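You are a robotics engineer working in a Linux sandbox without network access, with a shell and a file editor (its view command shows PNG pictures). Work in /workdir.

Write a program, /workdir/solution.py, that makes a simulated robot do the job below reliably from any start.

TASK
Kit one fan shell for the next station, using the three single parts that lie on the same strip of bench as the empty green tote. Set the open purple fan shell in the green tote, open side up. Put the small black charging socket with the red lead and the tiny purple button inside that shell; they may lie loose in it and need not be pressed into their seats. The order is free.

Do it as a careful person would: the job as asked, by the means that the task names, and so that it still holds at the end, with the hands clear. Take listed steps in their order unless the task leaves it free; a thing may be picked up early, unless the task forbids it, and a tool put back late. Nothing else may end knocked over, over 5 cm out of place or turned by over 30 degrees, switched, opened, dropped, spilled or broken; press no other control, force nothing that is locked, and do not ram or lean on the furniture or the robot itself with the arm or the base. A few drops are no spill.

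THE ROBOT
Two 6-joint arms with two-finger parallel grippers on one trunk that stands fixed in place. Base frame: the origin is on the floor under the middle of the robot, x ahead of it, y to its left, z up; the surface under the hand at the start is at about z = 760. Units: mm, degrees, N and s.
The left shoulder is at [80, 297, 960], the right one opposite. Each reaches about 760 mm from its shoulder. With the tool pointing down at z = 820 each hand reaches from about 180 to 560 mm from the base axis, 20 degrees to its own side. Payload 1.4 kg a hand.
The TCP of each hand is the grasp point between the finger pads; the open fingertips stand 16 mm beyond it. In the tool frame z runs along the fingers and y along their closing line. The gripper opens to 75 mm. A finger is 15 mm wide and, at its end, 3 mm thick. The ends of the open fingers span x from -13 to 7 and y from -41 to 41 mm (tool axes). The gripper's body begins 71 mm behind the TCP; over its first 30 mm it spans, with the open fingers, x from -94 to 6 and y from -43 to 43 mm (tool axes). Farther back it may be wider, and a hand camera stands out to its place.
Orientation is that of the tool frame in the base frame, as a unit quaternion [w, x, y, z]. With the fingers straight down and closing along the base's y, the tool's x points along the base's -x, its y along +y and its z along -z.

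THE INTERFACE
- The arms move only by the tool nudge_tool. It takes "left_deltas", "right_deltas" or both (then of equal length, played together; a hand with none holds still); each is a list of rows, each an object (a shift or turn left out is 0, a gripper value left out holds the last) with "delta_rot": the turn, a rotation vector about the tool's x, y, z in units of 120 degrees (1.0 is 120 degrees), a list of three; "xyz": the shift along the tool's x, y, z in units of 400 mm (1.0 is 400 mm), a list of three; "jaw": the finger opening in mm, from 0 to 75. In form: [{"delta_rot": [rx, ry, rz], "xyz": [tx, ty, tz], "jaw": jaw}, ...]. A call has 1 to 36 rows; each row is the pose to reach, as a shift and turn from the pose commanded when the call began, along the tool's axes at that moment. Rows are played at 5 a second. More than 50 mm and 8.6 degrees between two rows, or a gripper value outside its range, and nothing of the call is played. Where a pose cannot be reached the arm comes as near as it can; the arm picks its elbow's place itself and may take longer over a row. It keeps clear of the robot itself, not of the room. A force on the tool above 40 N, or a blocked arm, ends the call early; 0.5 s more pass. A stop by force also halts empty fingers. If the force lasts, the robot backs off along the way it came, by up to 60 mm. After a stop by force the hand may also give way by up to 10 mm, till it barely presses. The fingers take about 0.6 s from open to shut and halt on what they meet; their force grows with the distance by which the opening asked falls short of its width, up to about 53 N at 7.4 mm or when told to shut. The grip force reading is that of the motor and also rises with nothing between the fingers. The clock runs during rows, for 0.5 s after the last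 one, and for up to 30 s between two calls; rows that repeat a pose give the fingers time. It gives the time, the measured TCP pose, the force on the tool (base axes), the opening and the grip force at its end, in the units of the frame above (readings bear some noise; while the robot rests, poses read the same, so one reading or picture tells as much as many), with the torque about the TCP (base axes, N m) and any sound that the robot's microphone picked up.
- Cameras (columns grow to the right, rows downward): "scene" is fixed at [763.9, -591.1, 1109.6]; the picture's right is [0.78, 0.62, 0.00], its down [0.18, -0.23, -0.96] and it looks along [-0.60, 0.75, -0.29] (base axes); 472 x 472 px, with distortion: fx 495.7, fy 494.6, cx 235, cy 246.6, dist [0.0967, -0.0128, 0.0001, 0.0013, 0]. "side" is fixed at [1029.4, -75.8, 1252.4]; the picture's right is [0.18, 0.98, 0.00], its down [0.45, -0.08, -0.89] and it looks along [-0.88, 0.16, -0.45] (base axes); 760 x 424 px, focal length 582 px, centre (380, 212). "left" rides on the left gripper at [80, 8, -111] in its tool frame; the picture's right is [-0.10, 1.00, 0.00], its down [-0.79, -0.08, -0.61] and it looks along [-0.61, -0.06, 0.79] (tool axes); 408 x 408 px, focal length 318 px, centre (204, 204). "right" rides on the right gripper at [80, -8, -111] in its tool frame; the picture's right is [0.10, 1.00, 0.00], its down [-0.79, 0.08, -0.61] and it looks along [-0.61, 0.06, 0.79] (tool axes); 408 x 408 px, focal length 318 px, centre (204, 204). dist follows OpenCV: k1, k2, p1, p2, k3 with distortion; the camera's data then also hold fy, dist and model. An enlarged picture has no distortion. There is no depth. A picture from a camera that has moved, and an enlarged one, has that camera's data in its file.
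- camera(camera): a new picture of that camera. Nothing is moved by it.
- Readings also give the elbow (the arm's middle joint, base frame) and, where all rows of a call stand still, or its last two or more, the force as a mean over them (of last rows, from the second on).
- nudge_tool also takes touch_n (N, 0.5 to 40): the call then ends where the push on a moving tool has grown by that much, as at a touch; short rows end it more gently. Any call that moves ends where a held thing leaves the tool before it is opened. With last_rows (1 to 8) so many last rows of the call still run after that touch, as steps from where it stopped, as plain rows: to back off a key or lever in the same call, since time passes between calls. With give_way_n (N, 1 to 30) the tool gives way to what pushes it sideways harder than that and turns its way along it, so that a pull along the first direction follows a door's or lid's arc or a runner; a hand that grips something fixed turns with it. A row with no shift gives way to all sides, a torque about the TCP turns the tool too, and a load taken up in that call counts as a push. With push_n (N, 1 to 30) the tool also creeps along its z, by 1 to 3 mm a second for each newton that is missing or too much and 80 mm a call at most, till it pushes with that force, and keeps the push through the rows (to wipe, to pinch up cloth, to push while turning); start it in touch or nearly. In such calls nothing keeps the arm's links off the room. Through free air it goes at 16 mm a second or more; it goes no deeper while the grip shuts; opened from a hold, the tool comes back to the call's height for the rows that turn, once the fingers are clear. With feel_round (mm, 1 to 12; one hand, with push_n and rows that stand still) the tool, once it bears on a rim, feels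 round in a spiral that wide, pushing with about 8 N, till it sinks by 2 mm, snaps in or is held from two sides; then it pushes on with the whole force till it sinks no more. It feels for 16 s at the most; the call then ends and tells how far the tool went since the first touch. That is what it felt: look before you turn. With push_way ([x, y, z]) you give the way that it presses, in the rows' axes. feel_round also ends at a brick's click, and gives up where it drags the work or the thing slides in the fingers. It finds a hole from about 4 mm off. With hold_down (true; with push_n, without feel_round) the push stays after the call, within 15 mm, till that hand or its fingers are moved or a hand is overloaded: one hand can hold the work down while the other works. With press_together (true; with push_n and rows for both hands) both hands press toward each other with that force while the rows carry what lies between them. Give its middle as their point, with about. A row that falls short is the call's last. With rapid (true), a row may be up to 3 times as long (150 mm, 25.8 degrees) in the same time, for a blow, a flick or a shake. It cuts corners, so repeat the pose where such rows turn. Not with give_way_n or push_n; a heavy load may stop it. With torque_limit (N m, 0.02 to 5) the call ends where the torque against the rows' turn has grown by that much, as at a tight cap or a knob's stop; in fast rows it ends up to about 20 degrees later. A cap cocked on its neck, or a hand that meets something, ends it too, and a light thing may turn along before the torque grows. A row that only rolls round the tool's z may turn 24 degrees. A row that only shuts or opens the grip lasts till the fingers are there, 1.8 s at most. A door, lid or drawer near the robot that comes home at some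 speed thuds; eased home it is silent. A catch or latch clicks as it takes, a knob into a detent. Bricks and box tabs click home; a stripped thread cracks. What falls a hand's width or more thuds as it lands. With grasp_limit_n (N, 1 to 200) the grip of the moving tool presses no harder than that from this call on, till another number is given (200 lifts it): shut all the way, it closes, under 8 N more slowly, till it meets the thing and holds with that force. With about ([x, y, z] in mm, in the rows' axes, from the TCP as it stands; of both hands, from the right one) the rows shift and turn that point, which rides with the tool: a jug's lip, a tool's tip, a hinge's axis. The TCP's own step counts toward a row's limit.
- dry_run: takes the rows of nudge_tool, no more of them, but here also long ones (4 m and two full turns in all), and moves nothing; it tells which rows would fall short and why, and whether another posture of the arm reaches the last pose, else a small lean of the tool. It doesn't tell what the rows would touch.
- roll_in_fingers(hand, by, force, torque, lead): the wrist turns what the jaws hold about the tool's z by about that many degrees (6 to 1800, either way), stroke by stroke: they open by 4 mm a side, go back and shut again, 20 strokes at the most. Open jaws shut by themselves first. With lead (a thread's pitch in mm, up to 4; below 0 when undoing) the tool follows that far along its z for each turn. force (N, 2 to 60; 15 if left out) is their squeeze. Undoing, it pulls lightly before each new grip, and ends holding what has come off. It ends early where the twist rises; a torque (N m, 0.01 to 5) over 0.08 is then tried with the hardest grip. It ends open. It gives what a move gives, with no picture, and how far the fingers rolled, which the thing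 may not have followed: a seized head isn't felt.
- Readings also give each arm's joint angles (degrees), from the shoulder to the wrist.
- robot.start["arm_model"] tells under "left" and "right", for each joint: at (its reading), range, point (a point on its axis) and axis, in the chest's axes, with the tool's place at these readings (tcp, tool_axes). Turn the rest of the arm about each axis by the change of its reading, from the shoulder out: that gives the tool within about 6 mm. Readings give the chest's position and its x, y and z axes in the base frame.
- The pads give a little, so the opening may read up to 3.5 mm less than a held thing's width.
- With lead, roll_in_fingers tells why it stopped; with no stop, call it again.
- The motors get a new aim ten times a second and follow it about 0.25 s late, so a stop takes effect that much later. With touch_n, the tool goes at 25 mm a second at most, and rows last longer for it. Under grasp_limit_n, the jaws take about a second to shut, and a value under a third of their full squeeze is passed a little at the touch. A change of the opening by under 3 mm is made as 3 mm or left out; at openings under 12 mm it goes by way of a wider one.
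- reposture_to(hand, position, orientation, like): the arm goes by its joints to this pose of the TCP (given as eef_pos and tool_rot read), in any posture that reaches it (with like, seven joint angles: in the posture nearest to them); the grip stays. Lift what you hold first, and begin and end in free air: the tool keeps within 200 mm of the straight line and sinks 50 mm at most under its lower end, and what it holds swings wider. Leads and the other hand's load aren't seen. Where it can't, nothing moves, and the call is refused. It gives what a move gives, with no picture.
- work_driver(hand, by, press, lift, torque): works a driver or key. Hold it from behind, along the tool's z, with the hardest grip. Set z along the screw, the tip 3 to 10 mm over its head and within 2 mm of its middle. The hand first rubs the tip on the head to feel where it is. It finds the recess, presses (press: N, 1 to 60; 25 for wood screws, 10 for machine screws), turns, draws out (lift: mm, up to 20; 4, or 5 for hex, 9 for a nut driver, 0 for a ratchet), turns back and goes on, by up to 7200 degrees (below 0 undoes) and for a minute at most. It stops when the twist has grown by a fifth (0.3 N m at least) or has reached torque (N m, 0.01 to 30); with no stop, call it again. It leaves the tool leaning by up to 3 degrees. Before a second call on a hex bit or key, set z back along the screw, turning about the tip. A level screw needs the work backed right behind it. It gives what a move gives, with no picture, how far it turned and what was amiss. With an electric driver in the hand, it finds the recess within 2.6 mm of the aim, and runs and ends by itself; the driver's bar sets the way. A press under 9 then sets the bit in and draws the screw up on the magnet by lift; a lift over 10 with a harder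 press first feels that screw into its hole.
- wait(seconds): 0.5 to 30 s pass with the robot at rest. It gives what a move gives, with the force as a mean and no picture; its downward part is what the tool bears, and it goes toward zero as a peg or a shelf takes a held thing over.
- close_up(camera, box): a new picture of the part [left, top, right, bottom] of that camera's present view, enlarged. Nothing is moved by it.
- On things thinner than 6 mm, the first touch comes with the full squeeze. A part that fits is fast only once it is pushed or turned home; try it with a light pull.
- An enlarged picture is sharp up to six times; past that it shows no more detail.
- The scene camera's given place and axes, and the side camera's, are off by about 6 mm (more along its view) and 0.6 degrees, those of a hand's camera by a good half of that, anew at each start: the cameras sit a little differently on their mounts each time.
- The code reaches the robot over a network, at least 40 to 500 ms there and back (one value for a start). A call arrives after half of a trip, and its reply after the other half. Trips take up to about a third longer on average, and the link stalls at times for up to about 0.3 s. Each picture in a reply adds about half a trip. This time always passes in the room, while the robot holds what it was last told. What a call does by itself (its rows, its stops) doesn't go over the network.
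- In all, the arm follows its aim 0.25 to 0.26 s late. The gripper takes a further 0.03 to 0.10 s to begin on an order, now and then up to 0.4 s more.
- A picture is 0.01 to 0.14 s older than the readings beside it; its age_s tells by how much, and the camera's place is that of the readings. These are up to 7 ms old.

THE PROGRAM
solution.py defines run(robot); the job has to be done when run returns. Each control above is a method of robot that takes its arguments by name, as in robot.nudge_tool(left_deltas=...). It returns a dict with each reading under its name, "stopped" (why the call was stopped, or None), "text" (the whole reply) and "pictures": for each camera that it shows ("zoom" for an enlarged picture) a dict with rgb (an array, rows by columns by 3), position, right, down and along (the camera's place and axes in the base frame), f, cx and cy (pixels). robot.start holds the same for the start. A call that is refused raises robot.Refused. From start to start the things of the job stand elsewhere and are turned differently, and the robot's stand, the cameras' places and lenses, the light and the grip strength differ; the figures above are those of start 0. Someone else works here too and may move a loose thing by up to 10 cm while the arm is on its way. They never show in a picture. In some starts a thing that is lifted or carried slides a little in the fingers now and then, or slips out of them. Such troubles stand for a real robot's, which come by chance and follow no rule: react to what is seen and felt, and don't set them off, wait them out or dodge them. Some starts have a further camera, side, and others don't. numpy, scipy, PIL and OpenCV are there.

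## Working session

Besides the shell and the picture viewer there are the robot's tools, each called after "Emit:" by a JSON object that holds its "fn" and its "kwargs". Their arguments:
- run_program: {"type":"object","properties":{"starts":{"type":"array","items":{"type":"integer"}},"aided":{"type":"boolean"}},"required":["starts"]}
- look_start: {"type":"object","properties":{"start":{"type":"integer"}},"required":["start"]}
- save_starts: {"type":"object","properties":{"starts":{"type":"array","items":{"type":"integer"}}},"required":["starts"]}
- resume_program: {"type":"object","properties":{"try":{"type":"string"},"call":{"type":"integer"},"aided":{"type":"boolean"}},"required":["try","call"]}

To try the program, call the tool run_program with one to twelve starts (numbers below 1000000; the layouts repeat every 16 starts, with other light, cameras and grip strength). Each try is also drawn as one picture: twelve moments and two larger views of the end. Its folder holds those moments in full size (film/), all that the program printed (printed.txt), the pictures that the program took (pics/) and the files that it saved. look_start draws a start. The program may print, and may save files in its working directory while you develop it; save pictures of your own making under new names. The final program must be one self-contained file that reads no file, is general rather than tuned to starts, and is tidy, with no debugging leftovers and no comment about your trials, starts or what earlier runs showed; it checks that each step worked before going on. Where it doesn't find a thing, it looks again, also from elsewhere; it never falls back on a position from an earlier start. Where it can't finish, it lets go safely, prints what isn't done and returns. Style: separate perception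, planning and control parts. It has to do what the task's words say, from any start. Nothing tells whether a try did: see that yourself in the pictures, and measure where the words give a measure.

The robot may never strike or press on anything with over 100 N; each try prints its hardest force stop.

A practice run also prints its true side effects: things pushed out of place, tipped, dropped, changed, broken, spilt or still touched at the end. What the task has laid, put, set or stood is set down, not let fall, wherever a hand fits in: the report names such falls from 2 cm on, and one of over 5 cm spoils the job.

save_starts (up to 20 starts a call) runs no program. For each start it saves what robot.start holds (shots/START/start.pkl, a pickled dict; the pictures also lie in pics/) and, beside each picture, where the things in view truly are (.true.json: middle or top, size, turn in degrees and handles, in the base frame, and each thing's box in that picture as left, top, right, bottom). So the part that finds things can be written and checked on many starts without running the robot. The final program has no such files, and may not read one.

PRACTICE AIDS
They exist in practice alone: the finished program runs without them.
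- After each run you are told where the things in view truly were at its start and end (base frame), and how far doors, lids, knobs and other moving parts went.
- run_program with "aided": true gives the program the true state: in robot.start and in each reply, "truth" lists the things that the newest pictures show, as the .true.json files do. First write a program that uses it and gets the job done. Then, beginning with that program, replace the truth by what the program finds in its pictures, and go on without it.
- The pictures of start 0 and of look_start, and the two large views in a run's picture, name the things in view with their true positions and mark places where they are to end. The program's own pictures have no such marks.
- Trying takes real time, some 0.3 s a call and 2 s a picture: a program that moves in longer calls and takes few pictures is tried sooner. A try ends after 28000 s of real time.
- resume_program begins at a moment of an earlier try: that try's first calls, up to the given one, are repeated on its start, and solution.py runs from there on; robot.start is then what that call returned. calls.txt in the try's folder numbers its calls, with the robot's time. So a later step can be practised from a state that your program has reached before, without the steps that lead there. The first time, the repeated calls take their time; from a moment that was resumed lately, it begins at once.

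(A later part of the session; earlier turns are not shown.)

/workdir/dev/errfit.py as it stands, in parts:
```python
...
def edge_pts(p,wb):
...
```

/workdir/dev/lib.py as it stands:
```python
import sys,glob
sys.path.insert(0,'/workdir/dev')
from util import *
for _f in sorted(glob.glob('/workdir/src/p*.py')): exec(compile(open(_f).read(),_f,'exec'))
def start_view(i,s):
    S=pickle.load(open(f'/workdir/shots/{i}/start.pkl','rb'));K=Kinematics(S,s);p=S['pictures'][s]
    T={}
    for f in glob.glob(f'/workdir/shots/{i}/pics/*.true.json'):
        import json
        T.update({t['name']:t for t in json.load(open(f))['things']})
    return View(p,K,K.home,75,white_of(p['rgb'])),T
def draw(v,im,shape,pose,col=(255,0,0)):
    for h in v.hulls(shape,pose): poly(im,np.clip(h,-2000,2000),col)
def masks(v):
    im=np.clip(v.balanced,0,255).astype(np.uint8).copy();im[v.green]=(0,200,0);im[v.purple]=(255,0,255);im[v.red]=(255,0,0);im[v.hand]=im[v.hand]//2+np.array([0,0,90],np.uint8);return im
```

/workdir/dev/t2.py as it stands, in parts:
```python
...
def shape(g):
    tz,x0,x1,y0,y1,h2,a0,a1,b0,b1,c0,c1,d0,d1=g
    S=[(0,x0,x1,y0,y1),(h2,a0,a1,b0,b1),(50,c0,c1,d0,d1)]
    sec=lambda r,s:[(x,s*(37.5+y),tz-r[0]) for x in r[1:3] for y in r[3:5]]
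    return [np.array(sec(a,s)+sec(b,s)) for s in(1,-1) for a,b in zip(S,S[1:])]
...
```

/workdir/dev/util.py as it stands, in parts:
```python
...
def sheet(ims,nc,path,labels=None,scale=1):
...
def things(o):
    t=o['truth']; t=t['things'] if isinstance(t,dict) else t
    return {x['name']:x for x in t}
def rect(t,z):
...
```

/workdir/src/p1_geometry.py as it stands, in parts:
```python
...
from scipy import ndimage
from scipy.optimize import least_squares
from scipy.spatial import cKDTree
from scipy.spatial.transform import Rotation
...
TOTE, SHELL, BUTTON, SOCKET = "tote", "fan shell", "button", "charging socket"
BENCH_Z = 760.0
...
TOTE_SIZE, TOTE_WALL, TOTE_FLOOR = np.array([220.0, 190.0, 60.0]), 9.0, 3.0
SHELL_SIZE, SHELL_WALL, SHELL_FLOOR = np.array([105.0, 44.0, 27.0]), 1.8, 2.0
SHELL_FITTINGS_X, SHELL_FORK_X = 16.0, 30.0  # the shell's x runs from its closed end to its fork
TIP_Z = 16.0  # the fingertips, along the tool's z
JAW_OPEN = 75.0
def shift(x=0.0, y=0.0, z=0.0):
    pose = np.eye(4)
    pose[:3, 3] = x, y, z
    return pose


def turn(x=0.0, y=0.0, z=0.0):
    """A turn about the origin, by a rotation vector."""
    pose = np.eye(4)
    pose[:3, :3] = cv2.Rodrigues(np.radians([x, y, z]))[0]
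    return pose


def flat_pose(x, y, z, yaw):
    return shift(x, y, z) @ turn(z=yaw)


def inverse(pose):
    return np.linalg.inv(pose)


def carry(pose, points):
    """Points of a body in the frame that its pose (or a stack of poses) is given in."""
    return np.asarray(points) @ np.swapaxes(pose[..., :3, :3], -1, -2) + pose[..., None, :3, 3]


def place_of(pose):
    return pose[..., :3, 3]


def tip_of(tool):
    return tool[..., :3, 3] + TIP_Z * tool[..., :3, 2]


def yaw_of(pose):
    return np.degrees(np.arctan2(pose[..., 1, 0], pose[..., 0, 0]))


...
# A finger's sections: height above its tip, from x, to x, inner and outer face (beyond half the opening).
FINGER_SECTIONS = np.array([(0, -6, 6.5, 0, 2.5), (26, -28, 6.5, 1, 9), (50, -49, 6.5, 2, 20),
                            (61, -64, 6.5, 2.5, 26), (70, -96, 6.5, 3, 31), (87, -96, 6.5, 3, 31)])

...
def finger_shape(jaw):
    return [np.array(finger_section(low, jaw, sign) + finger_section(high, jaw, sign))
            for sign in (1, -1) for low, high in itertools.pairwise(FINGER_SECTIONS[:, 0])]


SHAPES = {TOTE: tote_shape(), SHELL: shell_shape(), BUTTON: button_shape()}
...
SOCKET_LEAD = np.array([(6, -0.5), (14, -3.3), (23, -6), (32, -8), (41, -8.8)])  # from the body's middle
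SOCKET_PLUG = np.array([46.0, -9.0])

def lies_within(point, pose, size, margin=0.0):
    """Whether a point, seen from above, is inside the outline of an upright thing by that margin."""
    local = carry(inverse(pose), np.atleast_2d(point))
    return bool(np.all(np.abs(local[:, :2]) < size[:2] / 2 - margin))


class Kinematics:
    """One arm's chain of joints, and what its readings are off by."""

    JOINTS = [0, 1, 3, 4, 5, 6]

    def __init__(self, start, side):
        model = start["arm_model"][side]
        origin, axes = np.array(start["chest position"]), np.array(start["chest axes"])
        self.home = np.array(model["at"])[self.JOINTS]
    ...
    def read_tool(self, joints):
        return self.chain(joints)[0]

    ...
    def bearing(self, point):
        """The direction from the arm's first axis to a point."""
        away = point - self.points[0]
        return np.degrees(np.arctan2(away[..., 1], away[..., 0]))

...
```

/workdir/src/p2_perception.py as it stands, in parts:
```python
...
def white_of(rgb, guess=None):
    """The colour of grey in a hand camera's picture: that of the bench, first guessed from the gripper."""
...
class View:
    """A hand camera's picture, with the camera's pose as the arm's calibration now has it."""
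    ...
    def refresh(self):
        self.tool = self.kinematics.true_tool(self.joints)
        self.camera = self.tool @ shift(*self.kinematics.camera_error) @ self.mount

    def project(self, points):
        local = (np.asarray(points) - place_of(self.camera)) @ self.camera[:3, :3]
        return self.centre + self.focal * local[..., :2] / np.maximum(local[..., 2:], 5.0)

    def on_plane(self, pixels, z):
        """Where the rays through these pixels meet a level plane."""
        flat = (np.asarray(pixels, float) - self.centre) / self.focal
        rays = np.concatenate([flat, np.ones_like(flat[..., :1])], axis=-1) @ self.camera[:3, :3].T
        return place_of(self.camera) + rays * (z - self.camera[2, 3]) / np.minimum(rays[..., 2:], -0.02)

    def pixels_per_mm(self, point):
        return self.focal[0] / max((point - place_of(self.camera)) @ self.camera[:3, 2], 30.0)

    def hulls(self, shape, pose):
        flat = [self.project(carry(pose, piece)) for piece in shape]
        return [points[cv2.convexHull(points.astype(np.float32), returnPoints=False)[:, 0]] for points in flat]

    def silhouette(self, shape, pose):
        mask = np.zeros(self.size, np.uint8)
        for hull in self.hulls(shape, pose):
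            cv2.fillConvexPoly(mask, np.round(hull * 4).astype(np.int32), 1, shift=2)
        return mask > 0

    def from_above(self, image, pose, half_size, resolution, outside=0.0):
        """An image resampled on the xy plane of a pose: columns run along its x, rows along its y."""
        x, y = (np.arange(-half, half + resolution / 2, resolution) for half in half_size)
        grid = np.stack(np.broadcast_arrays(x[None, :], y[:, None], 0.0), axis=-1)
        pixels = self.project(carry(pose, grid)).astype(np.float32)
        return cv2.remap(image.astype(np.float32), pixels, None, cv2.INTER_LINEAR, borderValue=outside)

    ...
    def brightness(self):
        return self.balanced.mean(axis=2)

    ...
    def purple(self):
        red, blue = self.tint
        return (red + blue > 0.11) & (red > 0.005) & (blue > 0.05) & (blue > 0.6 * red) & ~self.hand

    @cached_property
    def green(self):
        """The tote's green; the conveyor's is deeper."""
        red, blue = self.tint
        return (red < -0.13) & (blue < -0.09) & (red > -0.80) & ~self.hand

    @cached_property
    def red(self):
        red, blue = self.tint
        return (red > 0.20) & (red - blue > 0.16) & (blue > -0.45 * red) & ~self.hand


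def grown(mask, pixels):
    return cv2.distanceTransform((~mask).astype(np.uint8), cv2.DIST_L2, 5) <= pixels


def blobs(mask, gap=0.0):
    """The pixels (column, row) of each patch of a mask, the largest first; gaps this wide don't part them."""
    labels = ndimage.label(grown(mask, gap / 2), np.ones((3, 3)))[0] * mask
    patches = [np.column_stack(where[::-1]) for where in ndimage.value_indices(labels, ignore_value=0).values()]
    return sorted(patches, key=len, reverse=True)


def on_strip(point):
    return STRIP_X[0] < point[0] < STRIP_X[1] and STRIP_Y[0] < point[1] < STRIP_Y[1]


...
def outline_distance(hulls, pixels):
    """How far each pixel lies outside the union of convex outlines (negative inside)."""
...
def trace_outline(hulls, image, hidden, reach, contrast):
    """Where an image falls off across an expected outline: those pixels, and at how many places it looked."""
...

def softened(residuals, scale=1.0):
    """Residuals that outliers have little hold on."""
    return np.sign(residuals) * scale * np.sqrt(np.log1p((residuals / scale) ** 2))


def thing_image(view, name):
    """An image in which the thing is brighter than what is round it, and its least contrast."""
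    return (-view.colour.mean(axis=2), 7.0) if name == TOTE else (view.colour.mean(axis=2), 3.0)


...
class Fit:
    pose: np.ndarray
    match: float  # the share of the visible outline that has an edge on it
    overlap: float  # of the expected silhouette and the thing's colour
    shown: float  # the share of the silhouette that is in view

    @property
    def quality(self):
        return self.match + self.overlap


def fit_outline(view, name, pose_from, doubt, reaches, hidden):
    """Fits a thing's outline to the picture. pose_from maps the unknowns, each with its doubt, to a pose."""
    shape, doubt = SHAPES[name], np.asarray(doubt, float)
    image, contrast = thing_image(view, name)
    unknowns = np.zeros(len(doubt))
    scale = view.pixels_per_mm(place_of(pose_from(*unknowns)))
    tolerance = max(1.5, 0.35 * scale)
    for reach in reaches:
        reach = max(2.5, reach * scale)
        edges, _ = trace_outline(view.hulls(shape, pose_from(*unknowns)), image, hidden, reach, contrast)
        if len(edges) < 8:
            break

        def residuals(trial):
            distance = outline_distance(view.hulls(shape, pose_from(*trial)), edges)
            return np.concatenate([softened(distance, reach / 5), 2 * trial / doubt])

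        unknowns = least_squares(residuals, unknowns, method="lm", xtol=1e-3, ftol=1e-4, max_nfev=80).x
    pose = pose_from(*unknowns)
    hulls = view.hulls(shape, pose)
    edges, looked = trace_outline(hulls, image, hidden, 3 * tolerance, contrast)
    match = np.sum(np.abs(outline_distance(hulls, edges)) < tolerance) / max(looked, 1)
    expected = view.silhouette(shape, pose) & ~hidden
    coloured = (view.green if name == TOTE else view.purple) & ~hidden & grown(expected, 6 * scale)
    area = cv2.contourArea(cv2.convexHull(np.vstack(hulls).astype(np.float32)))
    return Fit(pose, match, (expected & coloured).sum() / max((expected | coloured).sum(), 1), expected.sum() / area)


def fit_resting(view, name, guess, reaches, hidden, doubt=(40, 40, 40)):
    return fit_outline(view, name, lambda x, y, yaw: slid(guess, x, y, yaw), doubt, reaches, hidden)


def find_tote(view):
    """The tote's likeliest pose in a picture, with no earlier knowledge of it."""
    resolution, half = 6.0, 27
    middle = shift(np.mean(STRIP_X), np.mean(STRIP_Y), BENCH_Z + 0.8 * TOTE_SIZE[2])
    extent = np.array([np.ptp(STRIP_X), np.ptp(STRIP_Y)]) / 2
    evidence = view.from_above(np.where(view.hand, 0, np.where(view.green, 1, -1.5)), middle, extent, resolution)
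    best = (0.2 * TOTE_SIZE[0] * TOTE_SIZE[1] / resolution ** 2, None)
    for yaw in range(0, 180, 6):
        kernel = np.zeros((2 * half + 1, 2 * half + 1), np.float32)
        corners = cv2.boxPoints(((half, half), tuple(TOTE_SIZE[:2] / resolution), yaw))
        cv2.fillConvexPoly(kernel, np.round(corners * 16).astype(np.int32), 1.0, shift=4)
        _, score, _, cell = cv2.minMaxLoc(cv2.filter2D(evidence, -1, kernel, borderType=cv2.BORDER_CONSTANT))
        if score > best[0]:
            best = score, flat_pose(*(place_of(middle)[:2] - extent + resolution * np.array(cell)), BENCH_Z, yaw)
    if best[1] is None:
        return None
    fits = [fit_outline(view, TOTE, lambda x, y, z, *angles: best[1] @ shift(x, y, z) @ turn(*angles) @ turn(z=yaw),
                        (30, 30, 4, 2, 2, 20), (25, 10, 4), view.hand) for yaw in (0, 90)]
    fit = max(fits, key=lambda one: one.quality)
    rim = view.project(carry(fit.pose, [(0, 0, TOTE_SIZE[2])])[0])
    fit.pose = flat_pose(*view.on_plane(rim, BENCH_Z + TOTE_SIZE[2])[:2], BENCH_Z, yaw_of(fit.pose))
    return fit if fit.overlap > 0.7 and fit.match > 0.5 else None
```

View /workdir/view/a.png

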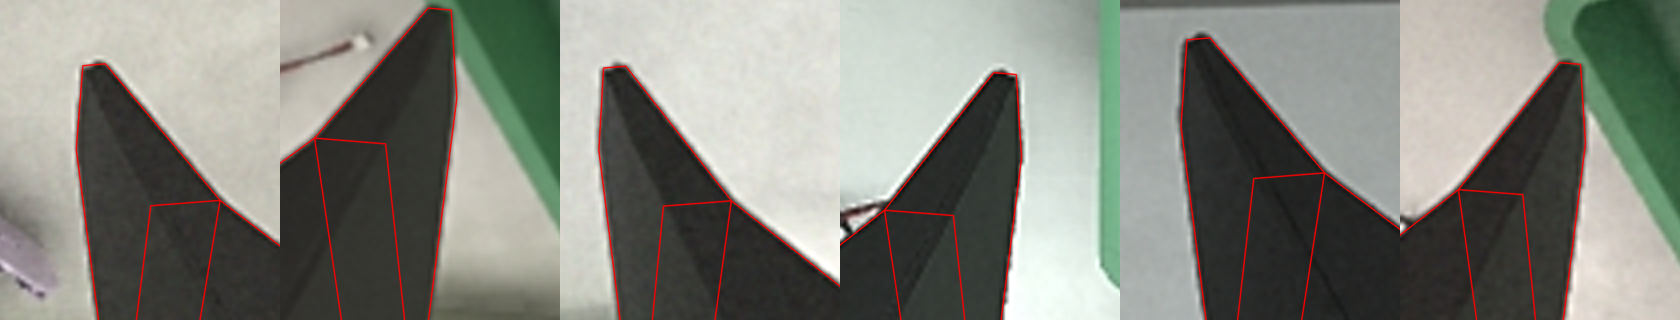

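```bash
cd /workdir; python3 - <<'E'
import re
p='src/p1_geometry.py';s=open(p).read()
s=s.replace("""[(0, -6, 6.5, 0, 2.5), (26, -28, 6.5, 1, 9), (50, -49, 6.5, 2, 20),
                            (61, -64, 6.5, 2.5, 26), (70, -96, 6.5, 3, 31), (87, -96, 6.5, 3, 31)]""","""[(0, -5.3, 6, 0.3, 2.7), (27.4, -30, 6.6, 0.7, 7.2), (51, -49, 6.5, 2, 19),
                            (62, -64, 6.5, 2.5, 25), (71, -96, 6.5, 3, 30), (86, -96, 6.5, 3, 30)]""")
s=s.replace("TIP_Z = 16.0 ","TIP_Z = 15.0 ")
s=s.replace('''def lies_within(''','''def walls_of(size, thickness, length=None):
    """The four walls of an open box as (lowest corner, highest corner); length puts the last wall earlier."""
    x, y, z = size[0] / 2, size[1] / 2, size[2]
    last = x - thickness if length is None else length
    return np.array([[(-x, -y, -50), (x, thickness - y, z)], [(-x, y - thickness, -50), (x, y, z)],
                     [(-x, -y, -50), (thickness - x, y, z)], [(last, -y, -50), (x, y, z)]])


TOTE_WALLS = walls_of(TOTE_SIZE, TOTE_WALL)
SHELL_WALLS = walls_of(SHELL_SIZE, SHELL_WALL, SHELL_FITTINGS_X)


def lies_within(''')
s=s.replace('''class Kinematics:''','''def floor_at(point, tote):
    """The height of what a loose thing rests on there."""
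    return BENCH_Z + TOTE_FLOOR * (tote is not None and lies_within(point, tote, TOTE_SIZE, TOTE_WALL / 2))


class Kinematics:''')
open(p,'w').write(s)
p='src/p2_perception.py';s=open(p).read()
s=s.replace('''        """The tote's green; the conveyor's is deeper."""
        red, blue = self.tint
        return (red < -0.13) & (blue < -0.09) & (red > -0.80) & ~self.hand
''','''        red, blue = self.tint
        return (red < -0.13) & (blue < -0.09) & ~self.hand
''')
s=s.replace("(red > 0.20) & (red - blue > 0.16) & (blue > -0.45 * red)","(red > 0.09) & (red > 2.5 * np.abs(blue))")
s=s.replace('''    evidence = view.from_above(np.where(view.hand, 0, np.where(view.green, 1, -1.5)), middle, extent, resolution)
''','''    lighter_than_conveyor = view.brightness > 0.37 * np.percentile(view.brightness[~view.hand], 90)
    evidence = np.where(view.hand, 0, np.where(view.green, lighter_than_conveyor, -1.5))
    evidence = view.from_above(evidence, middle, extent, resolution)
''')
s=s.replace("    shown: float  # the share of the silhouette that is in view\n","    shown: float  # the share of the silhouette that is in view\n    edges: np.ndarray\n")
s=s.replace("    return Fit(pose, match, (expected & coloured).sum() / max((expected | coloured).sum(), 1), expected.sum() / area)","    overlap = (expected & coloured).sum() / max((expected | coloured).sum(), 1)\n    return Fit(pose, match, overlap, expected.sum() / area, edges)")
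s+='''def calibrate_camera(kinematics, views):
    """Finds where the camera sits on the hand from the outline of the open fingers."""
    tips = [piece for piece in finger_shape(JAW_OPEN) if piece[:, 2].min() > TIP_Z - 55]

    def outlines(view, error):
        return view.hulls(tips, view.tool @ shift(*(kinematics.camera_error - error)))

    def edges_in(view, error, reach):
        below_tips = np.indices(view.size)[0] > view.project(tip_of(view.tool))[1] + 55
        return trace_outline(outlines(view, error), -np.log(view.brightness + 10), below_tips, reach, 0.15)[0]

    estimate = kinematics.camera_error
    for reach in (20, 8, 3):
        edges = [edges_in(view, estimate, reach) for view in views]

        def residuals(error):
            distances = [outline_distance(outlines(view, error), found) for view, found in zip(views, edges)]
            return np.concatenate([softened(np.concatenate(distances), reach / 5), error / 3])

        estimate = least_squares(residuals, estimate, method="lm").x
    kinematics.camera_error = estimate


def calibrate_joints(kinematics, views, fits):
    """Finds the joints' errors with which several pictures show one tote standing on the bench.

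    Gives the tote's pose, and the least share of a picture's edges that lie on its outline.
    """
    joint_doubt, place_doubt = np.array([0.4, 0.6, 0.8, 3.5, 2.5, 3.0]), 6.0
    kinematics.joint_error, kinematics.base_error = np.zeros(6), np.zeros(3)
    ahead = kinematics.solve(shift(400, kinematics.points[0, 1], BENCH_Z + 100) @ turn(y=180))[0]

    def apply(unknowns):
        kinematics.joint_error = unknowns[:6]
        swing = place_of(kinematics.read_tool(ahead + unknowns[:6]) - kinematics.read_tool(ahead))
        kinematics.base_error = unknowns[6:9] - swing
        for view in views:
            view.refresh()
        return flat_pose(unknowns[9], unknowns[10], BENCH_Z, unknowns[11])

    def distances(unknowns, edges):
        tote = apply(unknowns)
        return [outline_distance(view.hulls(SHAPES[TOTE], tote), found) for view, found in zip(views, edges)]

    def solve(unknowns, edges, scale):
        return least_squares(lambda u: np.concatenate([0.25 * softened(np.concatenate(distances(u, edges)), scale),
                                                       u[:6] / joint_doubt, u[6:9] / place_doubt]),
                             unknowns, method="lm", ftol=1e-4)

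    best, edges = max(fits, key=lambda fit: fit.shown).pose, [fit.edges for fit in fits]
    unknowns = min((solve(np.r_[np.zeros(9), place_of(best)[:2], yaw_of(best) + yaw], edges, 5.0) for yaw in (0, 90)),
                   key=lambda result: result.cost).x
    for reach in (10, 6):
        tote, edges = apply(unknowns), []
        for view in views:
            image, contrast = thing_image(view, TOTE)
            edges.append(trace_outline(view.hulls(SHAPES[TOTE], tote), image, view.hand, reach, contrast)[0])
        unknowns = solve(unknowns, edges, reach / 5).x
    agreement = min(np.mean(np.abs(found) < 3) for found in distances(unknowns, [fit.edges for fit in fits]))
    return apply(unknowns), agreement


def hidden_at(view, point, tote):
    """The pixels that can't show a thing lying there: the hand, and the tote's walls in front of it."""
    if tote is None:
        return view.hand
    camera, target = carry(inverse(tote), [place_of(view.camera), point])
    walls = []
    for low, high in TOTE_WALLS:
        across = np.argmin(high - low)
        if (camera[across] < high[across] < target[across] + 3) or (camera[across] > low[across] > target[across] - 3):
            walls.append(np.array(list(itertools.product(*zip(np.r_[low[:2], 0], high)))))
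    return view.hand | (grown(view.silhouette(walls, tote), 3 * view.pixels_per_mm(point)) & grown(view.green, 1))


def patches(view, mask, tote, height, gap):
    """The patches of a mask as things of that height on the strip: their points and their area."""
    for pixels in blobs(mask, gap * view.pixels_per_mm(view.on_plane(np.array(view.size) / 3, BENCH_Z)))[:12]:
        middle = view.on_plane(pixels.mean(axis=0), BENCH_Z + height)
        if on_strip(middle):
            points = view.on_plane(pixels, floor_at(middle, tote) + height)
            yield points, len(pixels) / view.pixels_per_mm(middle) ** 2


def long_axis(points):
    (x, y), (length, width), yaw = cv2.minAreaRect(points[:, :2].astype(np.float32))
    return np.array([x, y, points[0, 2]]), yaw + 90 * (length < width)


def find_shell(view, tote):
    for points, area in patches(view, view.purple, tote, 0.6 * SHELL_SIZE[2], 4):
        if area < 900:
            continue
        middle, yaw = long_axis(points)
        hidden = hidden_at(view, middle, tote)
        guesses = [flat_pose(*middle[:2], floor_at(middle, tote), yaw + flip) for flip in (0, 180)]
        fit = max((fit_resting(view, SHELL, guess, (14, 5, 2), hidden) for guess in guesses),
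                  key=lambda one: one.quality)
        if fit.overlap > 0.4:
            return fit
    return None


def find_button(view, tote, shell):
    """The button, where it lies outside the shell."""
    mask = view.purple
    if shell is not None:
        mask = mask & ~grown(view.silhouette(SHAPES[SHELL], shell), 3 * view.pixels_per_mm(place_of(shell)))
    fits = []
    for points, area in patches(view, mask, tote, 3, 2):
        if not 30 < area < 260:
            continue
        middle = long_axis(points)[0]
        hidden = hidden_at(view, middle, tote)
        step = 45 if view.pixels_per_mm(middle) > 3 else 360
        fits += [fit_resting(view, BUTTON, flat_pose(*middle[:2], floor_at(middle, tote), yaw), (2.5, 1), hidden,
                             (5, 5, 40)) for yaw in range(0, 360, step)]
    return max((fit for fit in fits if fit.overlap > 0.3 and fit.match > 0.5 and fit.shown > 0.6),
               key=lambda one: one.quality, default=None)


def socket_pattern(half_size, resolution):
    """How dark the socket is from above: the black frame round its metal top, and its lead."""
    x, y = np.meshgrid(*(np.arange(-half, half + resolution / 2, resolution) for half in half_size))
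    x = x + SOCKET_PLUG[0] / 2 - 3
    body = (x > -3) & (x < 6.3) & (np.abs(y) < 6.5) & ((x > 4) | (np.abs(y) > 4.7))
    lead = np.abs(y - np.interp(x, *SOCKET_LEAD.T, left=99, right=99)) < 1.5
    return cv2.GaussianBlur(np.maximum(body, 0.8 * lead).astype(np.float32), (0, 0), 0.8 / resolution), body


def find_socket(view, tote):
    """The socket, as a dark pattern along a red lead. Its x runs towards the lead; it may lie either way up."""
    resolution, pattern_half, search_half = 0.5, np.array([29, 13]), np.array([56, 24])
    pattern, body = socket_pattern(pattern_half, resolution)
    best = None
    for points, area in itertools.islice(patches(view, view.red, tote, 3, 20), 3):
        middle = points.mean(axis=0) + (0, 0, 1)
        if not 5 < area < 400:
            continue
        hidden, width = hidden_at(view, middle, tote), int(9 * view.pixels_per_mm(middle)) | 1
        ground = cv2.morphologyEx(view.brightness, cv2.MORPH_CLOSE, np.ones((width, width)))
        dark = np.where(hidden, 0, 1 - view.brightness / (ground + 1)).astype(np.float32)

        def match(yaw, way_up):
            frame = flat_pose(*middle, yaw) @ turn(x=way_up)
            seen = view.from_above(dark, frame, search_half, resolution)
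            _, score, _, (column, row) = cv2.minMaxLoc(cv2.matchTemplate(seen, pattern, cv2.TM_CCOEFF))
            under = seen[row:row + pattern.shape[0], column:column + pattern.shape[1]]
            x, y = resolution * np.array([column, row]) - search_half + pattern_half
            return score, yaw, under, frame @ shift(x - SOCKET_PLUG[0] / 2 + 3, y)

        def best_match(yaws):
            return max((match(yaw, way_up) for yaw in yaws for way_up in (0, 180)), key=lambda found: found[0])

        _, _, under, pose = best_match(best_match(range(0, 360, 5))[1] + np.arange(-28, 29))
        likeness = np.corrcoef(under.ravel() + 1e-6 * pattern.ravel(), pattern.ravel())[0, 1]
        if likeness > 0.55 and under[body].mean() > 0.15 and (best is None or likeness > best.match):
            shown = 1 - view.from_above(hidden, pose @ shift(20, -4), (26, 8), 2, outside=1).mean()
            pose[2, 3] = floor_at(place_of(pose), tote)
            best = Fit(pose, likeness, under[body].mean(), shown, points)
    return best


'''
open(p,'w').write(s)
E
cat > dev/t3.py <<'E'
from lib import *
import time
ims=[]
for r in (0,5,18):
    L=pickle.load(open(f'runs/004_start{r}/log.pkl','rb'));S=L[0][5]
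    for s in ('left','right'):
        K=Kinematics(S,s);w=white_of(S['pictures'][s]['rgb'])
        def mk(i):
            p=L[i][5]['pictures'][s];return View(p,K,np.array(L[i-1][5][s+'_joint angles'])[K.JOINTS],75,white_of(p['rgb'],w))
        I=[i for i,l in enumerate(L) if l[1]=='pic' and l[2]==s]
        calibrate_camera(K,[View(S['pictures'][s],K,K.home,75,w)]);e0=K.camera_error
        calibrate_camera(K,[mk(i) for i in I[:3]]);print(r,s,e0.round(1),K.camera_error.round(1))
        for sub in (range(14),(1,6,12),(0,7,13),(2,8,11)):
            t=time.time();K.joint_error=np.zeros(6);K.base_error=np.zeros(3)
            V=[mk(I[k]) for k in sub];F=[find_tote(v) for v in V];V=[v for v,f in zip(V,F) if f];F=[f for f in F if f]
            tote,ag=calibrate_joints(K,V,F);tt=things(S)['passed tote']
            print('  ',len(V),K.joint_error.round(1),K.base_error.round(1),(place_of(tote)-tt['centre'])[:2].round(1),round((yaw_of(tote)-tt['yaw']+90)%180-90,1),round(ag,2),round(time.time()-t,1))
        for i in I[14:]:
            v=mk(i);n=L[i][0];tt=things(L[i][5])[n];t=time.time()
            sh=find_shell(v,tote)
            f=sh if n==SHELL else find_socket(v,tote) if n==SOCKET else find_button(v,tote,sh and sh.pose)
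            print('     ',n[:5],f and ((place_of(f.pose)-tt['centre'])[:2].round(1).tolist(),round((yaw_of(f.pose)-tt['yaw']+180)%360-180),np.round([f.pose[2,2],f.match,f.overlap,f.shown],2).tolist()),round(time.time()-t,1))
E
python3 dev/t3.py
```

```text
0 left [ 1.2 -2.3  1.2] [ 1.2 -1.3  0.5]
   14 [-0.   0.4  0.5 -0.7 -0.7  1.1] [ 0.6  2.9 -1.3] [2.  8.3] -0.3 0.49 3.8
   3 [-0.   0.1  0.3 -1.  -0.1  1.2] [-2.3  1.2 -5.4] [4.7 3.9] -0.7 0.58 0.9
   3 [-0.  -0.1 -0.2  1.  -2.9  1.9] [ 3.   9.9 -8.5] [-13.1   7.2] -0.1 0.51 1.0
   3 [-0.   0.7  0.6 -2.3 -0.1 -0.6] [-5.1 -0.2  0.3] [6.2 2.2] -2.1 0.54 0.7
      small ([0.1, 7.3], -177, [1.0, 0.7, 0.56, 1.19]) 0.1
      small ([-3.0, 4.8], 175, [1.0, 0.74, 0.59, 1.13]) 0.1
      small ([3.1, 6.4], -164, [1.0, 0.78, 0.46, 1.16]) 0.1
      small ([1.3, 5.8], -160, [1.0, 0.7, 0.67, 1.13]) 0.1
      fan s ([-387.2, 89.2], -67, [1.0, 0.5, 0.76, 0.97]) 0.1
0 right [-5.4 -1.7  1.4] [-5.9 -1.2  1.1]
   14 [-0.   1.2  0.4 -0.7  1.8  2.6] [1.6 3.4 4.3] [-2.5 -5.2] -0.6 0.42 3.7
   3 [-0.   0.2  0.7 -2.2  2.1 -0. ] [-4.7  6.2 -4.4] [1.2 2.6] 3.2 0.63 0.7
   3 [-0.   0.1  0.1  1.   1.7  2.8] [ 4.7  2.9 -5.3] [-4.2 -7.2] -0.7 0.55 0.7
   3 [-0.   0.3  0.1 -0.1  1.8  2.3] [ 1.1  3.4 -3.8] [-2.2 -8.1] -0.6 0.66 0.8
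      charg ([-7.5, -2.1], -1, [1.0, 0.84, 0.33, 1.0]) 0.5
      charg ([-6.0, -1.7], 1, [1.0, 0.83, 0.41, 1.0]) 0.5
      charg ([-6.0, -1.8], 0, [1.0, 0.79, 0.27, 1.0]) 0.6
      charg ([-4.4, -2.9], 1, [1.0, 0.78, 0.32, 1.0]) 0.5
5 left [ 1.   2.9 -7.6] [ 1.   2.9 -7.4]
   14 [-0.  -0.8 -0.4  1.9 -0.1 -2.9] [  4.3  -2.  -16.6] [ 12.9 -16.8] -2.3 0.34 3.3
   3 [-0.   0.3  0.  -1.  -0.6 -3.6] [ -3.4  -1.2 -12.5] [  8.5 -29.7] -3.1 0.37 0.7
   3 [-0.   0.6  0.5  2.6  0.1 -0.4] [14.6 -0.5 -3.4] [2.4 2.8] -0.2 0.55 0.8
   3 [-0.  -0.3 -0.3  2.5  1.  -5.1] [  8.3  -6.9 -11.5] [ 15.  -12.4] -5.3 0.77 0.7
      small ([2.7, 3.5], 153, [1.0, 0.77, 0.46, 1.18]) 0.1
      small ([-1.3, 1.5], 141, [1.0, 0.66, 0.65, 1.17]) 0.1
      small ([6.6, 0.2], 143, [1.0, 0.91, 0.63, 1.16]) 0.1
      small None 0.1
      fan s ([1.1, 1.6], -5, [1.0, 0.47, 0.84, 0.97]) 0.1
      fan s ([4.5, 2.3], -5, [1.0, 0.46, 0.75, 0.97]) 0.1
      fan s ([6.4, 0.8], -5, [1.0, 0.6, 0.86, 0.97]) 0.1
      fan s ([5.0, 1.1], -5, [1.0, 0.38, 0.76, 0.98]) 0.1
5 right [ 2.   4.5 -1. ] [ 3.   4.6 -1. ]
   14 [-0.   1.   1.4 -1.  -1.3 -3.7] [ 5.6 -0.9  6.9] [-4.1  5. ] -0.5 0.43 3.5
   3 [-0.   0.2  0.7 -0.7 -0.4 -1.7] [ 1.8  0.2 -2.1] [-0.2  4. ] -3.5 0.57 0.7
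   3 [-0.  -0.1  0.2  2.5 -1.3 -1.3] [11.4 -2.8 -7.3] [-11.1  -5.7] -3.0 0.5 0.8
   3 [-0.   0.1  0.4 -0.2 -1.9 -7.6] [ 1.7  0.3 -4.3] [-4.7 15.3] 3.7 0.47 0.8
      charg ([-4.8, 6.5], 5, [1.0, 0.72, 0.34, 0.88]) 0.5
      charg ([-2.0, 6.9], 5, [1.0, 0.76, 0.3, 1.0]) 0.5
18 left [-1.  -1.6  2. ] [-1.6 -1.   2.4]
   14 [-0.   0.4  0.8  5.9 -0.4  1.7] [29.4  2.5 -5.3] [-0.2  5.6] -0.3 0.52 3.5
   3 [-0.   0.2  0.5  6.  -0.3  5. ] [28.2  4.6 -7.2] [1.5 7.4] 2.8 0.72 1.0
   3 [-0.  -0.2  0.3  7.   0.4  0.4] [ 30.4  -1.  -11.2] [0.4 7.6] -1.5 0.76 0.8
   3 [-0.   0.2  0.4  7.3 -0.2  0.2] [ 32.7   0.7 -10. ] [-3.1  7.5] -1.6 0.88 0.7
      small ([-5.6, 3.4], -116, [1.0, 0.77, 0.62, 1.18]) 0.1
      small ([-5.1, 2.7], -122, [1.0, 0.67, 0.64, 1.16]) 0.1
      small ([-3.5, 4.1], -110, [1.0, 0.87, 0.59, 1.14]) 0.1
      small ([-2.9, 4.7], -109, [1.0, 0.7, 0.67, 1.1]) 0.0
      fan s ([-364.5, 108.3], 88, [1.0, 0.54, 0.64, 0.93]) 0.1
18 right [-0.6  1.3 -2.5] [-1.4  1.9 -2.5]
   14 [-0.   1.7 -0.5 -2.9  1.   1.4] [-12.    1.8   5.1] [-3.1  0.5] -1.0 0.53 3.2
   3 [-0.   0.4 -0.  -3.8 -0.2  5. ] [-15.7  -4.3  -4. ] [-8.5  6.3] -4.0 0.52 1.0
   3 [-0.   0.3 -0.1 -2.9  1.2  1.2] [-12.    2.5  -5.6] [ 0.5 -1.3] -1.0 0.65 0.7
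   3 [-0.   0.6  0.1 -3.5  1.2  2.7] [-13.2   1.5  -4.3] [-2.2 -2.1] -2.6 0.47 0.8
      charg ([-6.1, -2.6], -3, [1.0, 0.82, 0.35, 1.0]) 0.5
      charg ([-6.3, -1.6], -1, [1.0, 0.82, 0.39, 1.0]) 0.5
      charg ([-2.0, -3.0], -2, [1.0, 0.8, 0.29, 1.0]) 0.5
      charg ([-3.8, -3.9], 0, [1.0, 0.79, 0.36, 1.0]) 0.5
```

```bash
cd /workdir; python3 - <<'E'
p='src/p2_perception.py';s=open(p).read()
a=s.index('def softened(');b=s.index('def thing_image(')
s=s[:a]+'''def robust_solve(residuals, unknowns, doubt, scale, noise, rounds=6):
    """Least squares in which residuals beyond scale lose their hold, and each unknown is doubted about zero."""
    unknowns, doubt = np.array(unknowns, float), np.asarray(doubt, float)
    for _ in range(rounds):
        now = residuals(unknowns)
        slopes = np.column_stack([(residuals(unknowns + step) - now) / 0.02 for step in 0.02 * np.eye(len(doubt))])
        weighted = slopes.T / (1 + (now / scale) ** 2) / noise ** 2
        change = np.linalg.solve(weighted @ slopes + np.diag(doubt ** -2), weighted @ now + unknowns / doubt ** 2)
        unknowns -= change
        if np.abs(change).max() < 0.03:
            break
    return unknowns


'''+s[b:]
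a=s.index('''
        def residuals(trial):''');b=s.index('    pose = pose_from(*unknowns)\n')
s=s[:a]+'''        unknowns = robust_solve(lambda trial: outline_distance(view.hulls(shape, pose_from(*trial)), edges),
                                unknowns, doubt, reach / 3, 2.0)
'''+s[b:]
s=s.replace("    shape, doubt = SHAPES[name], np.asarray(doubt, float)\n","    shape = SHAPES[name]\n")
a=s.index('''
        def residuals(error):''');b=s.index('    kinematics.camera_error = estimate')
s=s[:a]+'''        estimate = robust_solve(lambda error: np.concatenate([outline_distance(outlines(view, error), found)
                                                              for view, found in zip(views, edges)]),
                                estimate, [3, 3, 3], reach / 5, 1.0)
'''+s[b:]
s=s.replace("    joint_doubt, place_doubt = np.array([0.4, 0.6, 0.8, 3.5, 2.5, 3.0]), 6.0\n","    doubt = [0.4, 0.6, 0.8, 3.5, 2.5, 3.0] + [6, 6, 6] + [1e5] * 3  # the joints, the tool's place, the tote\n")
a=s.index('    def solve(unknowns, edges, scale):');b=s.index('    for reach in (10, 6):')
s=s[:a]+'''    def solve(unknowns, edges, scale):
        return robust_solve(lambda trial: np.concatenate(distances(trial, edges)), unknowns, doubt, scale, 4.0, 10)

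    best, edges = max(fits, key=lambda fit: fit.shown).pose, [fit.edges for fit in fits]
    unknowns = min((solve(np.r_[np.zeros(9), place_of(best)[:2], yaw_of(best) + yaw], edges, 5.0) for yaw in (0, 90)),
                   key=lambda trial: np.minimum(np.abs(np.concatenate(distances(trial, edges))), 8).sum())
'''+s[b:]
s=s.replace("solve(unknowns, edges, reach / 5).x","solve(unknowns, edges, reach / 4)")
open(p,'w').write(s)
p='src/p1_geometry.py';s=open(p).read()
s=s.replace("from scipy.optimize import least_squares\n","")
open(p,'w').write(s)
E
python3 dev/t3.py | grep -v charg
```

```text
0 left [ 1.2 -2.3  1.3] [ 1.2 -1.3  0.5]
   14 [ 0.   0.4  0.7 -0.9 -0.8  1.2] [1.  3.  0.2] [2.2 8. ] -0.1 0.49 2.8
   3 [ 0.   0.1  0.4 -1.1 -0.1  1.2] [-2.1  1.2 -4.6] [5. 4.] -0.6 0.58 0.6
   3 [ 0.  -0.2 -0.4  0.9 -3.2  0.8] [  1.2   9.9 -10.6] [-14.2   3.1] -1.7 0.52 0.7
   3 [ 0.   0.8  0.8 -2.6 -0.1 -0.5] [-4.5 -0.1  2.3] [6.6 2.4] -1.9 0.55 0.6
      small ([0.3, 7.5], 180, [1.0, 0.83, 0.57, 1.18]) 0.1
      small ([-3.1, 4.8], -177, [1.0, 0.74, 0.59, 1.14]) 0.1
      small ([3.2, 6.6], -167, [1.0, 0.87, 0.45, 1.18]) 0.1
      small ([0.8, 5.8], -156, [1.0, 0.7, 0.69, 1.12]) 0.1
      fan s ([-387.1, 89.3], -67, [1.0, 0.51, 0.76, 0.97]) 0.1
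0 right [-5.3 -1.7  1.5] [-5.7 -1.2  0.6]
   14 [-0.   1.4  0.4 -0.8  2.   2.7] [1.5 3.8 5.6] [-2.  -5.4] -0.7 0.49 2.8
   3 [ 0.   0.3  0.9 -2.4  2.1 -0.1] [-4.4  6.2 -3.5] [1.2 2.4] 3.2 0.64 0.6
   3 [-0.   0.2  0.1  1.   1.8  2.7] [ 4.8  3.2 -5.4] [-3.9 -7.2] -0.6 0.55 0.6
   3 [ 0.   0.4  0.1 -0.1  1.8  2.6] [ 1.3  3.2 -3.5] [-2.  -8.6] -1.1 0.66 0.6
5 left [ 1.1  2.9 -7.6] [ 1.1  3.  -7.4]
   14 [ 0.  -1.  -0.5  2.1 -0.1 -2.9] [  4.2  -1.9 -19.4] [ 12.4 -16.6] -2.3 0.36 2.9
   3 [ 0.   0.2  0.1 -0.9 -0.6 -3.6] [ -3.3  -0.9 -13.1] [  8.  -29.7] -3.2 0.37 0.7
   3 [ 0.   0.7  0.5  2.4 -0.1 -0.3] [14.2 -0.1 -2.6] [1.9 2.2] -0.2 0.58 0.7
   3 [-0.  -0.5 -0.4  2.6  1.1 -5.4] [  7.8  -7.3 -13.6] [ 15.1 -12.9] -5.5 0.81 0.6
      small ([2.7, 3.2], 147, [1.0, 0.77, 0.45, 1.21]) 0.1
      small ([-1.2, 1.5], 140, [1.0, 0.66, 0.64, 1.18]) 0.1
      small ([6.9, 0.1], 141, [1.0, 0.91, 0.63, 1.16]) 0.1
      small None 0.1
      fan s ([2.1, 2.4], -4, [1.0, 0.39, 0.84, 0.97]) 0.1
      fan s ([3.6, 1.4], -2, [1.0, 0.29, 0.75, 0.98]) 0.1
      fan s ([6.4, 0.6], -5, [1.0, 0.77, 0.87, 0.97]) 0.1
      fan s ([5.1, 0.7], -6, [1.0, 0.31, 0.76, 0.98]) 0.1
5 right [ 2.   4.5 -1. ] [ 3.1  4.6 -1. ]
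   14 [-0.   1.2  1.6 -1.3 -1.3 -3.8] [ 5.8 -0.7  9.7] [-3.6  4.8] -0.5 0.43 2.9
   3 [-0.   0.4  1.  -1.  -0.4 -1.7] [ 1.9  0.2 -0.3] [-0.   4.2] -3.4 0.58 0.6
   3 [-0.  -0.1  0.2  2.5 -1.2 -2. ] [11.4 -1.9 -6.9] [-10.8  -5.4] -2.4 0.5 0.7
   3 [ -0.    0.    0.6  -0.5  -1.3 -13.2] [ 0.1  6.1 -6.6] [-2.1 17.9] 9.0 0.74 0.6
18 left [-0.9 -1.6  2.1] [-1.6 -1.   2.4]
   14 [ 0.   0.4  0.8  5.9 -0.4  1.7] [29.7  2.5 -5.7] [-0.2  6. ] -0.3 0.52 2.7
   3 [ 0.   0.1  0.6  6.1 -0.3  5.4] [28.7  5.1 -7.1] [1.4 8.2] 3.2 0.73 0.7
   3 [-0.  -0.3  0.2  7.2  0.3  0.9] [ 30.6  -0.2 -12.1] [-0.1  8.2] -0.9 0.78 0.6
   3 [ 0.   0.2  0.3  7.3 -0.2  0.1] [ 32.3   0.3 -10. ] [-3.1  6.7] -1.7 0.88 0.6
      small ([-5.7, 3.0], -121, [1.0, 0.86, 0.64, 1.15]) 0.1
      small ([-4.9, 2.5], -127, [1.0, 0.7, 0.65, 1.14]) 0.1
      small ([-3.7, 3.5], -111, [1.0, 1.0, 0.59, 1.14]) 0.1
      small ([-1.7, 4.1], -108, [1.0, 0.63, 0.68, 1.1]) 0.0
      fan s ([-364.5, 107.9], 88, [1.0, 0.52, 0.64, 0.94]) 0.1
18 right [-0.5  1.3 -2.5] [-1.4  1.8 -2.4]
   14 [-0.   1.9 -0.5 -3.   1.   1.4] [-12.1   2.    6.5] [-2.9  0.4] -1.1 0.53 2.7
   3 [ 0.   0.5  0.2 -4.1 -0.2  5.3] [-15.3  -4.6  -2.2] [-8.2  6.2] -4.4 0.52 0.7
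   3 [-0.   0.5 -0.1 -3.3  1.2  1.1] [-13.4   2.6  -4.9] [0.6 0.1] -1.0 0.71 0.6
   3 [ 0.   0.7  0.  -3.4  1.3  2.8] [-12.9   1.5  -3.2] [-2.4 -2. ] -2.6 0.55 0.7
```

```bash
cd /workdir; cat > dev/t4.py <<'E'
from lib import *
ims=[]
r,s=0,'left'
L=pickle.load(open(f'runs/004_start{r}/log.pkl','rb'));S=L[0][5]
K=Kinematics(S,s);w=white_of(S['pictures'][s]['rgb'])
def mk(i):
    p=L[i][5]['pictures'][s];return View(p,K,np.array(L[i-1][5][s+'_joint angles'])[K.JOINTS],75,white_of(p['rgb'],w))
I=[i for i,l in enumerate(L) if l[1]=='pic' and l[2]==s]
calibrate_camera(K,[mk(i) for i in I[:3]])
V=[mk(I[k]) for k in (1,6,12)];F=[find_tote(v) for v in V]
tote,ag=calibrate_joints(K,V,F)
for v,f in zip(V,F):
    im=v.rgb.copy();draw(v,im,SHAPES[TOTE],tote)
    for u in f.edges: im[int(round(u[1])),int(round(u[0]))]=(0,0,255)
    ims.append(im)
v=mk(I[-1]);f=find_shell(v,tote);im=v.rgb.copy();draw(v,im,SHAPES[SHELL],f.pose);ims.append(im);print(place_of(v.tool),L[I[-1]][3],things(L[I[-1]][5])[SHELL],f.pose)
sheet(ims,4,'view/a.png')
E
python3 dev/t4.py
```

```text
[454.93706017 277.21854085 924.64900866] [454. 280. 930.] {'name': 'fan shell', 'centre': [858.0, 198.0, 809.0], 'size': [105.0, 44.0, 27.0], 'yaw': 113.0, 'tilt': 7, 'foot_top_z': [790.0, 827.0]} [[  0.66875817  -0.74348      0.         468.25182287]
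 [  0.74348      0.66875817   0.         287.84815979]
 [  0.           0.           1.         760.        ]
 [  0.           0.           0.           1.        ]]
```

View /workdir/view/a.png

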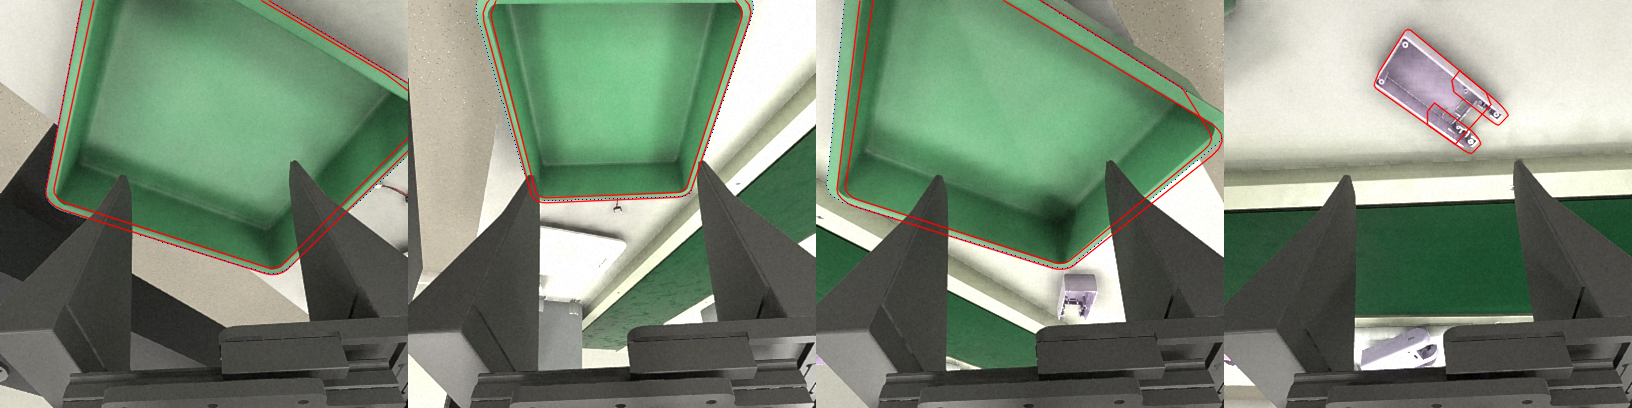

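```bash
cd /workdir; sed -i "s/return {x\['name'\]:x for x in t}/return {x['name']:x for x in t if x['centre'][0]<720}/" dev/util.py; cat > dev/t5.py <<'E'
from lib import *
from errfit import edge_pts
for r,s in((0,'left'),(5,'right')):
  L=pickle.load(open(f'runs/004_start{r}/log.pkl','rb'));S=L[0][5]
  K=Kinematics(S,s);w=white_of(S['pictures'][s]['rgb']);tt=things(S)['passed tote']
  def mk(i):
    p=L[i][5]['pictures'][s];return View(p,K,np.array(L[i-1][5][s+'_joint angles'])[K.JOINTS],75,white_of(p['rgb'],w))
  I=[i for i,l in enumerate(L) if l[1]=='pic' and l[2]==s]
  calibrate_camera(K,[mk(i) for i in I[:3]])
  T=flat_pose(*tt['centre'][:2],760,tt['yaw'])
  for i in I[:14]:
    v=mk(i);e=edge_pts(L[i][5]['pictures'][s],w)-.5
    B=flat_pose(*place_of(v.tool),K.bearing(place_of(v.tool)))
    f=lambda x:outline_distance(v.hulls(SHAPES[TOTE],B@inverse(shift(*x[:3])@turn(*x[3:]))@inverse(B)@T),e)
    x=np.zeros(6)
    for sc in(10,3,1):x=robust_solve(f,x,[20]*3+[10]*3,sc,1,15)
    print(v.joints.round(),x.round(1),np.percentile(abs(f(x)),[50,90]).round(1),place_of(v.mount).round(1))
E
python3 dev/t5.py
```

```text
[ 36.  19.  84.  74.  80. -94.] [ 2.  -3.9 -6.6 -1.6  0.4  1.9] [ 0.4 16.1] [  80.8    7.6 -110.9]
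[ 46.  32.  78.  70.  88. -83.] [ -3.4  -4.9 -10.3  -1.7  -0.6   2. ] [0.2 0.5] [  80.7    7.3 -110.5]
[ 41.  32.  73.  76.  80. -70.] [-0.9 -8.  -9.6 -1.4 -0.5  1.7] [0.2 0.5] [  80.6    7.6 -110.2]
[ 39.  28.  77.  71.  82. -65.] [-1.1 -9.2 -9.6 -1.6 -0.5  1.6] [0.2 0.4] [  81.     7.8 -110. ]
[ 38.   8.  91.  68.  85. -48.] [ -4.8  -6.9 -13.4  -2.2  -1.9   1.1] [0.4 1.1] [  80.8    7.9 -110.7]
[ 44.  15.  96.  59.  88. -39.] [ -2.3  -2.2 -10.8  -2.5  -1.3   1.4] [0.5 1.8] [  80.7    7.7 -110.8]
[ 44.   9.  94.  63.  88. -19.] [  4.6  -5.  -11.   -1.8  -0.6   1.2] [0.2 0.5] [  80.7    7.6 -110.4]
[51. 13. 90. 64. 93. -8.] [  5.   -1.8 -10.9  -1.9  -0.4   1.3] [0.2 0.5] [  80.9    7.9 -110. ]
[38. 35. 63. 78. 81.  5.] [  3.3  -3.1 -10.3  -1.6  -0.7   1.4] [0.2 0.5] [  80.6    8.2 -110.6]
[ 56.  20.  78.  79. 101.  60.] [  1.2 -21.1 -13.6   2.8  -0.5   1.4] [0.4 5.5] [  80.5    8.1 -110.2]
[41. 29. 78. 74. 88. 76.] [ 3.   2.  -8.4 -1.1 -0.3  1.6] [0.2 0.6] [  80.4    8.3 -110.3]
[ 53.  22.  84.  67.  94. 106.] [ -0.9  -9.7 -12.3   1.7   0.    2.1] [0.6 3.7] [  80.3    8.5 -110.3]
[ 52.  31.  82.  68. 100. 105.] [-1.4 -3.8 -9.   0.4 -0.1  2.2] [0.4 2.5] [  80.3    8.2 -109.9]
[ 54.  36.  62.  83. 102. 109.] [ -3.9  -4.8 -11.2   0.7  -0.9   2. ] [0.4 2.2] [  80.1    8.  -110.8]
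[19. 35. 70. 67. 83. 93.] [-1.9 -4.5 -9.8 -0.4  1.   4.1] [0.3 0.7] [  80.    -8.2 -111.5]
[ 29.  30.  82.  62.  92. 100.] [-6.2 -0.6 -8.8 -1.3  0.8  4.2] [0.5 1.3] [  79.6   -8.5 -111.7]
[31. 38. 61. 74. 93. 96.] [-6.1 -1.8 -9.3 -1.6  1.   3.9] [0.3 0.9] [  79.6   -8.6 -111.6]
[26. 38. 65. 69. 87. 92.] [ -1.4  -4.5 -10.6  -0.7   1.8   4. ] [0.1 0.5] [  80.1   -8.6 -111.6]
[22. 47. 56. 79. 81. 75.] [-0.1 -4.  -7.8 -0.1  0.8  4.2] [0.2 0.6] [  80.3   -8.6 -111.2]
[ 31.  35.  73.  65. 102.  54.] [-6.4  4.4 -7.7 -3.4  0.5  5. ] [0.3 1.9] [  80.6   -8.6 -111.3]
[24. 30. 82. 59. 86.  3.] [ 3.  -7.4 -6.2  0.1  0.6  4.3] [0.4 1.8] [  80.9   -8.2 -112. ]
[29. 38. 59. 79. 95. -6.] [ 9.3 -6.6 -6.6  0.7  2.1  4.1] [0.3 0.6] [  80.9   -8.2 -111.5]
[ 31.  40.  53.  80.  95. -16.] [ 9.3 -1.4 -9.3 -1.1  1.5  4. ] [0.3 0.5] [  81.1   -8.2 -111.3]
[ 23.  35.  67.  75.  86. -27.] [ 0.1 -7.2 -9.8  1.  -0.9  4.4] [0.6 1.8] [  81.1   -8.  -111.8]
[ 26.  44.  54.  77.  90. -26.] [ 7.8  0.9 -8.  -0.7  0.8  3.9] [0.3 0.5] [  81.1   -8.  -111.6]
[ 26.  33.  61.  83.  87. -64.] [  0.9   3.7 -11.1  -0.4  -0.8   4.1] [0.3 0.6] [  80.7   -7.9 -112. ]
[ 38.  46.  51.  79.  98. -56.] [ 6.4 -0.7 -9.1 -0.3  1.6  4.4] [0.2 0.6] [  80.9   -7.3 -111.5]
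[ 18.  38.  59.  84.  77. -97.] [ 7.   6.9 -6.4 -0.2  0.3  4.3] [0.2 0.6] [  80.6   -7.2 -111.7]
```

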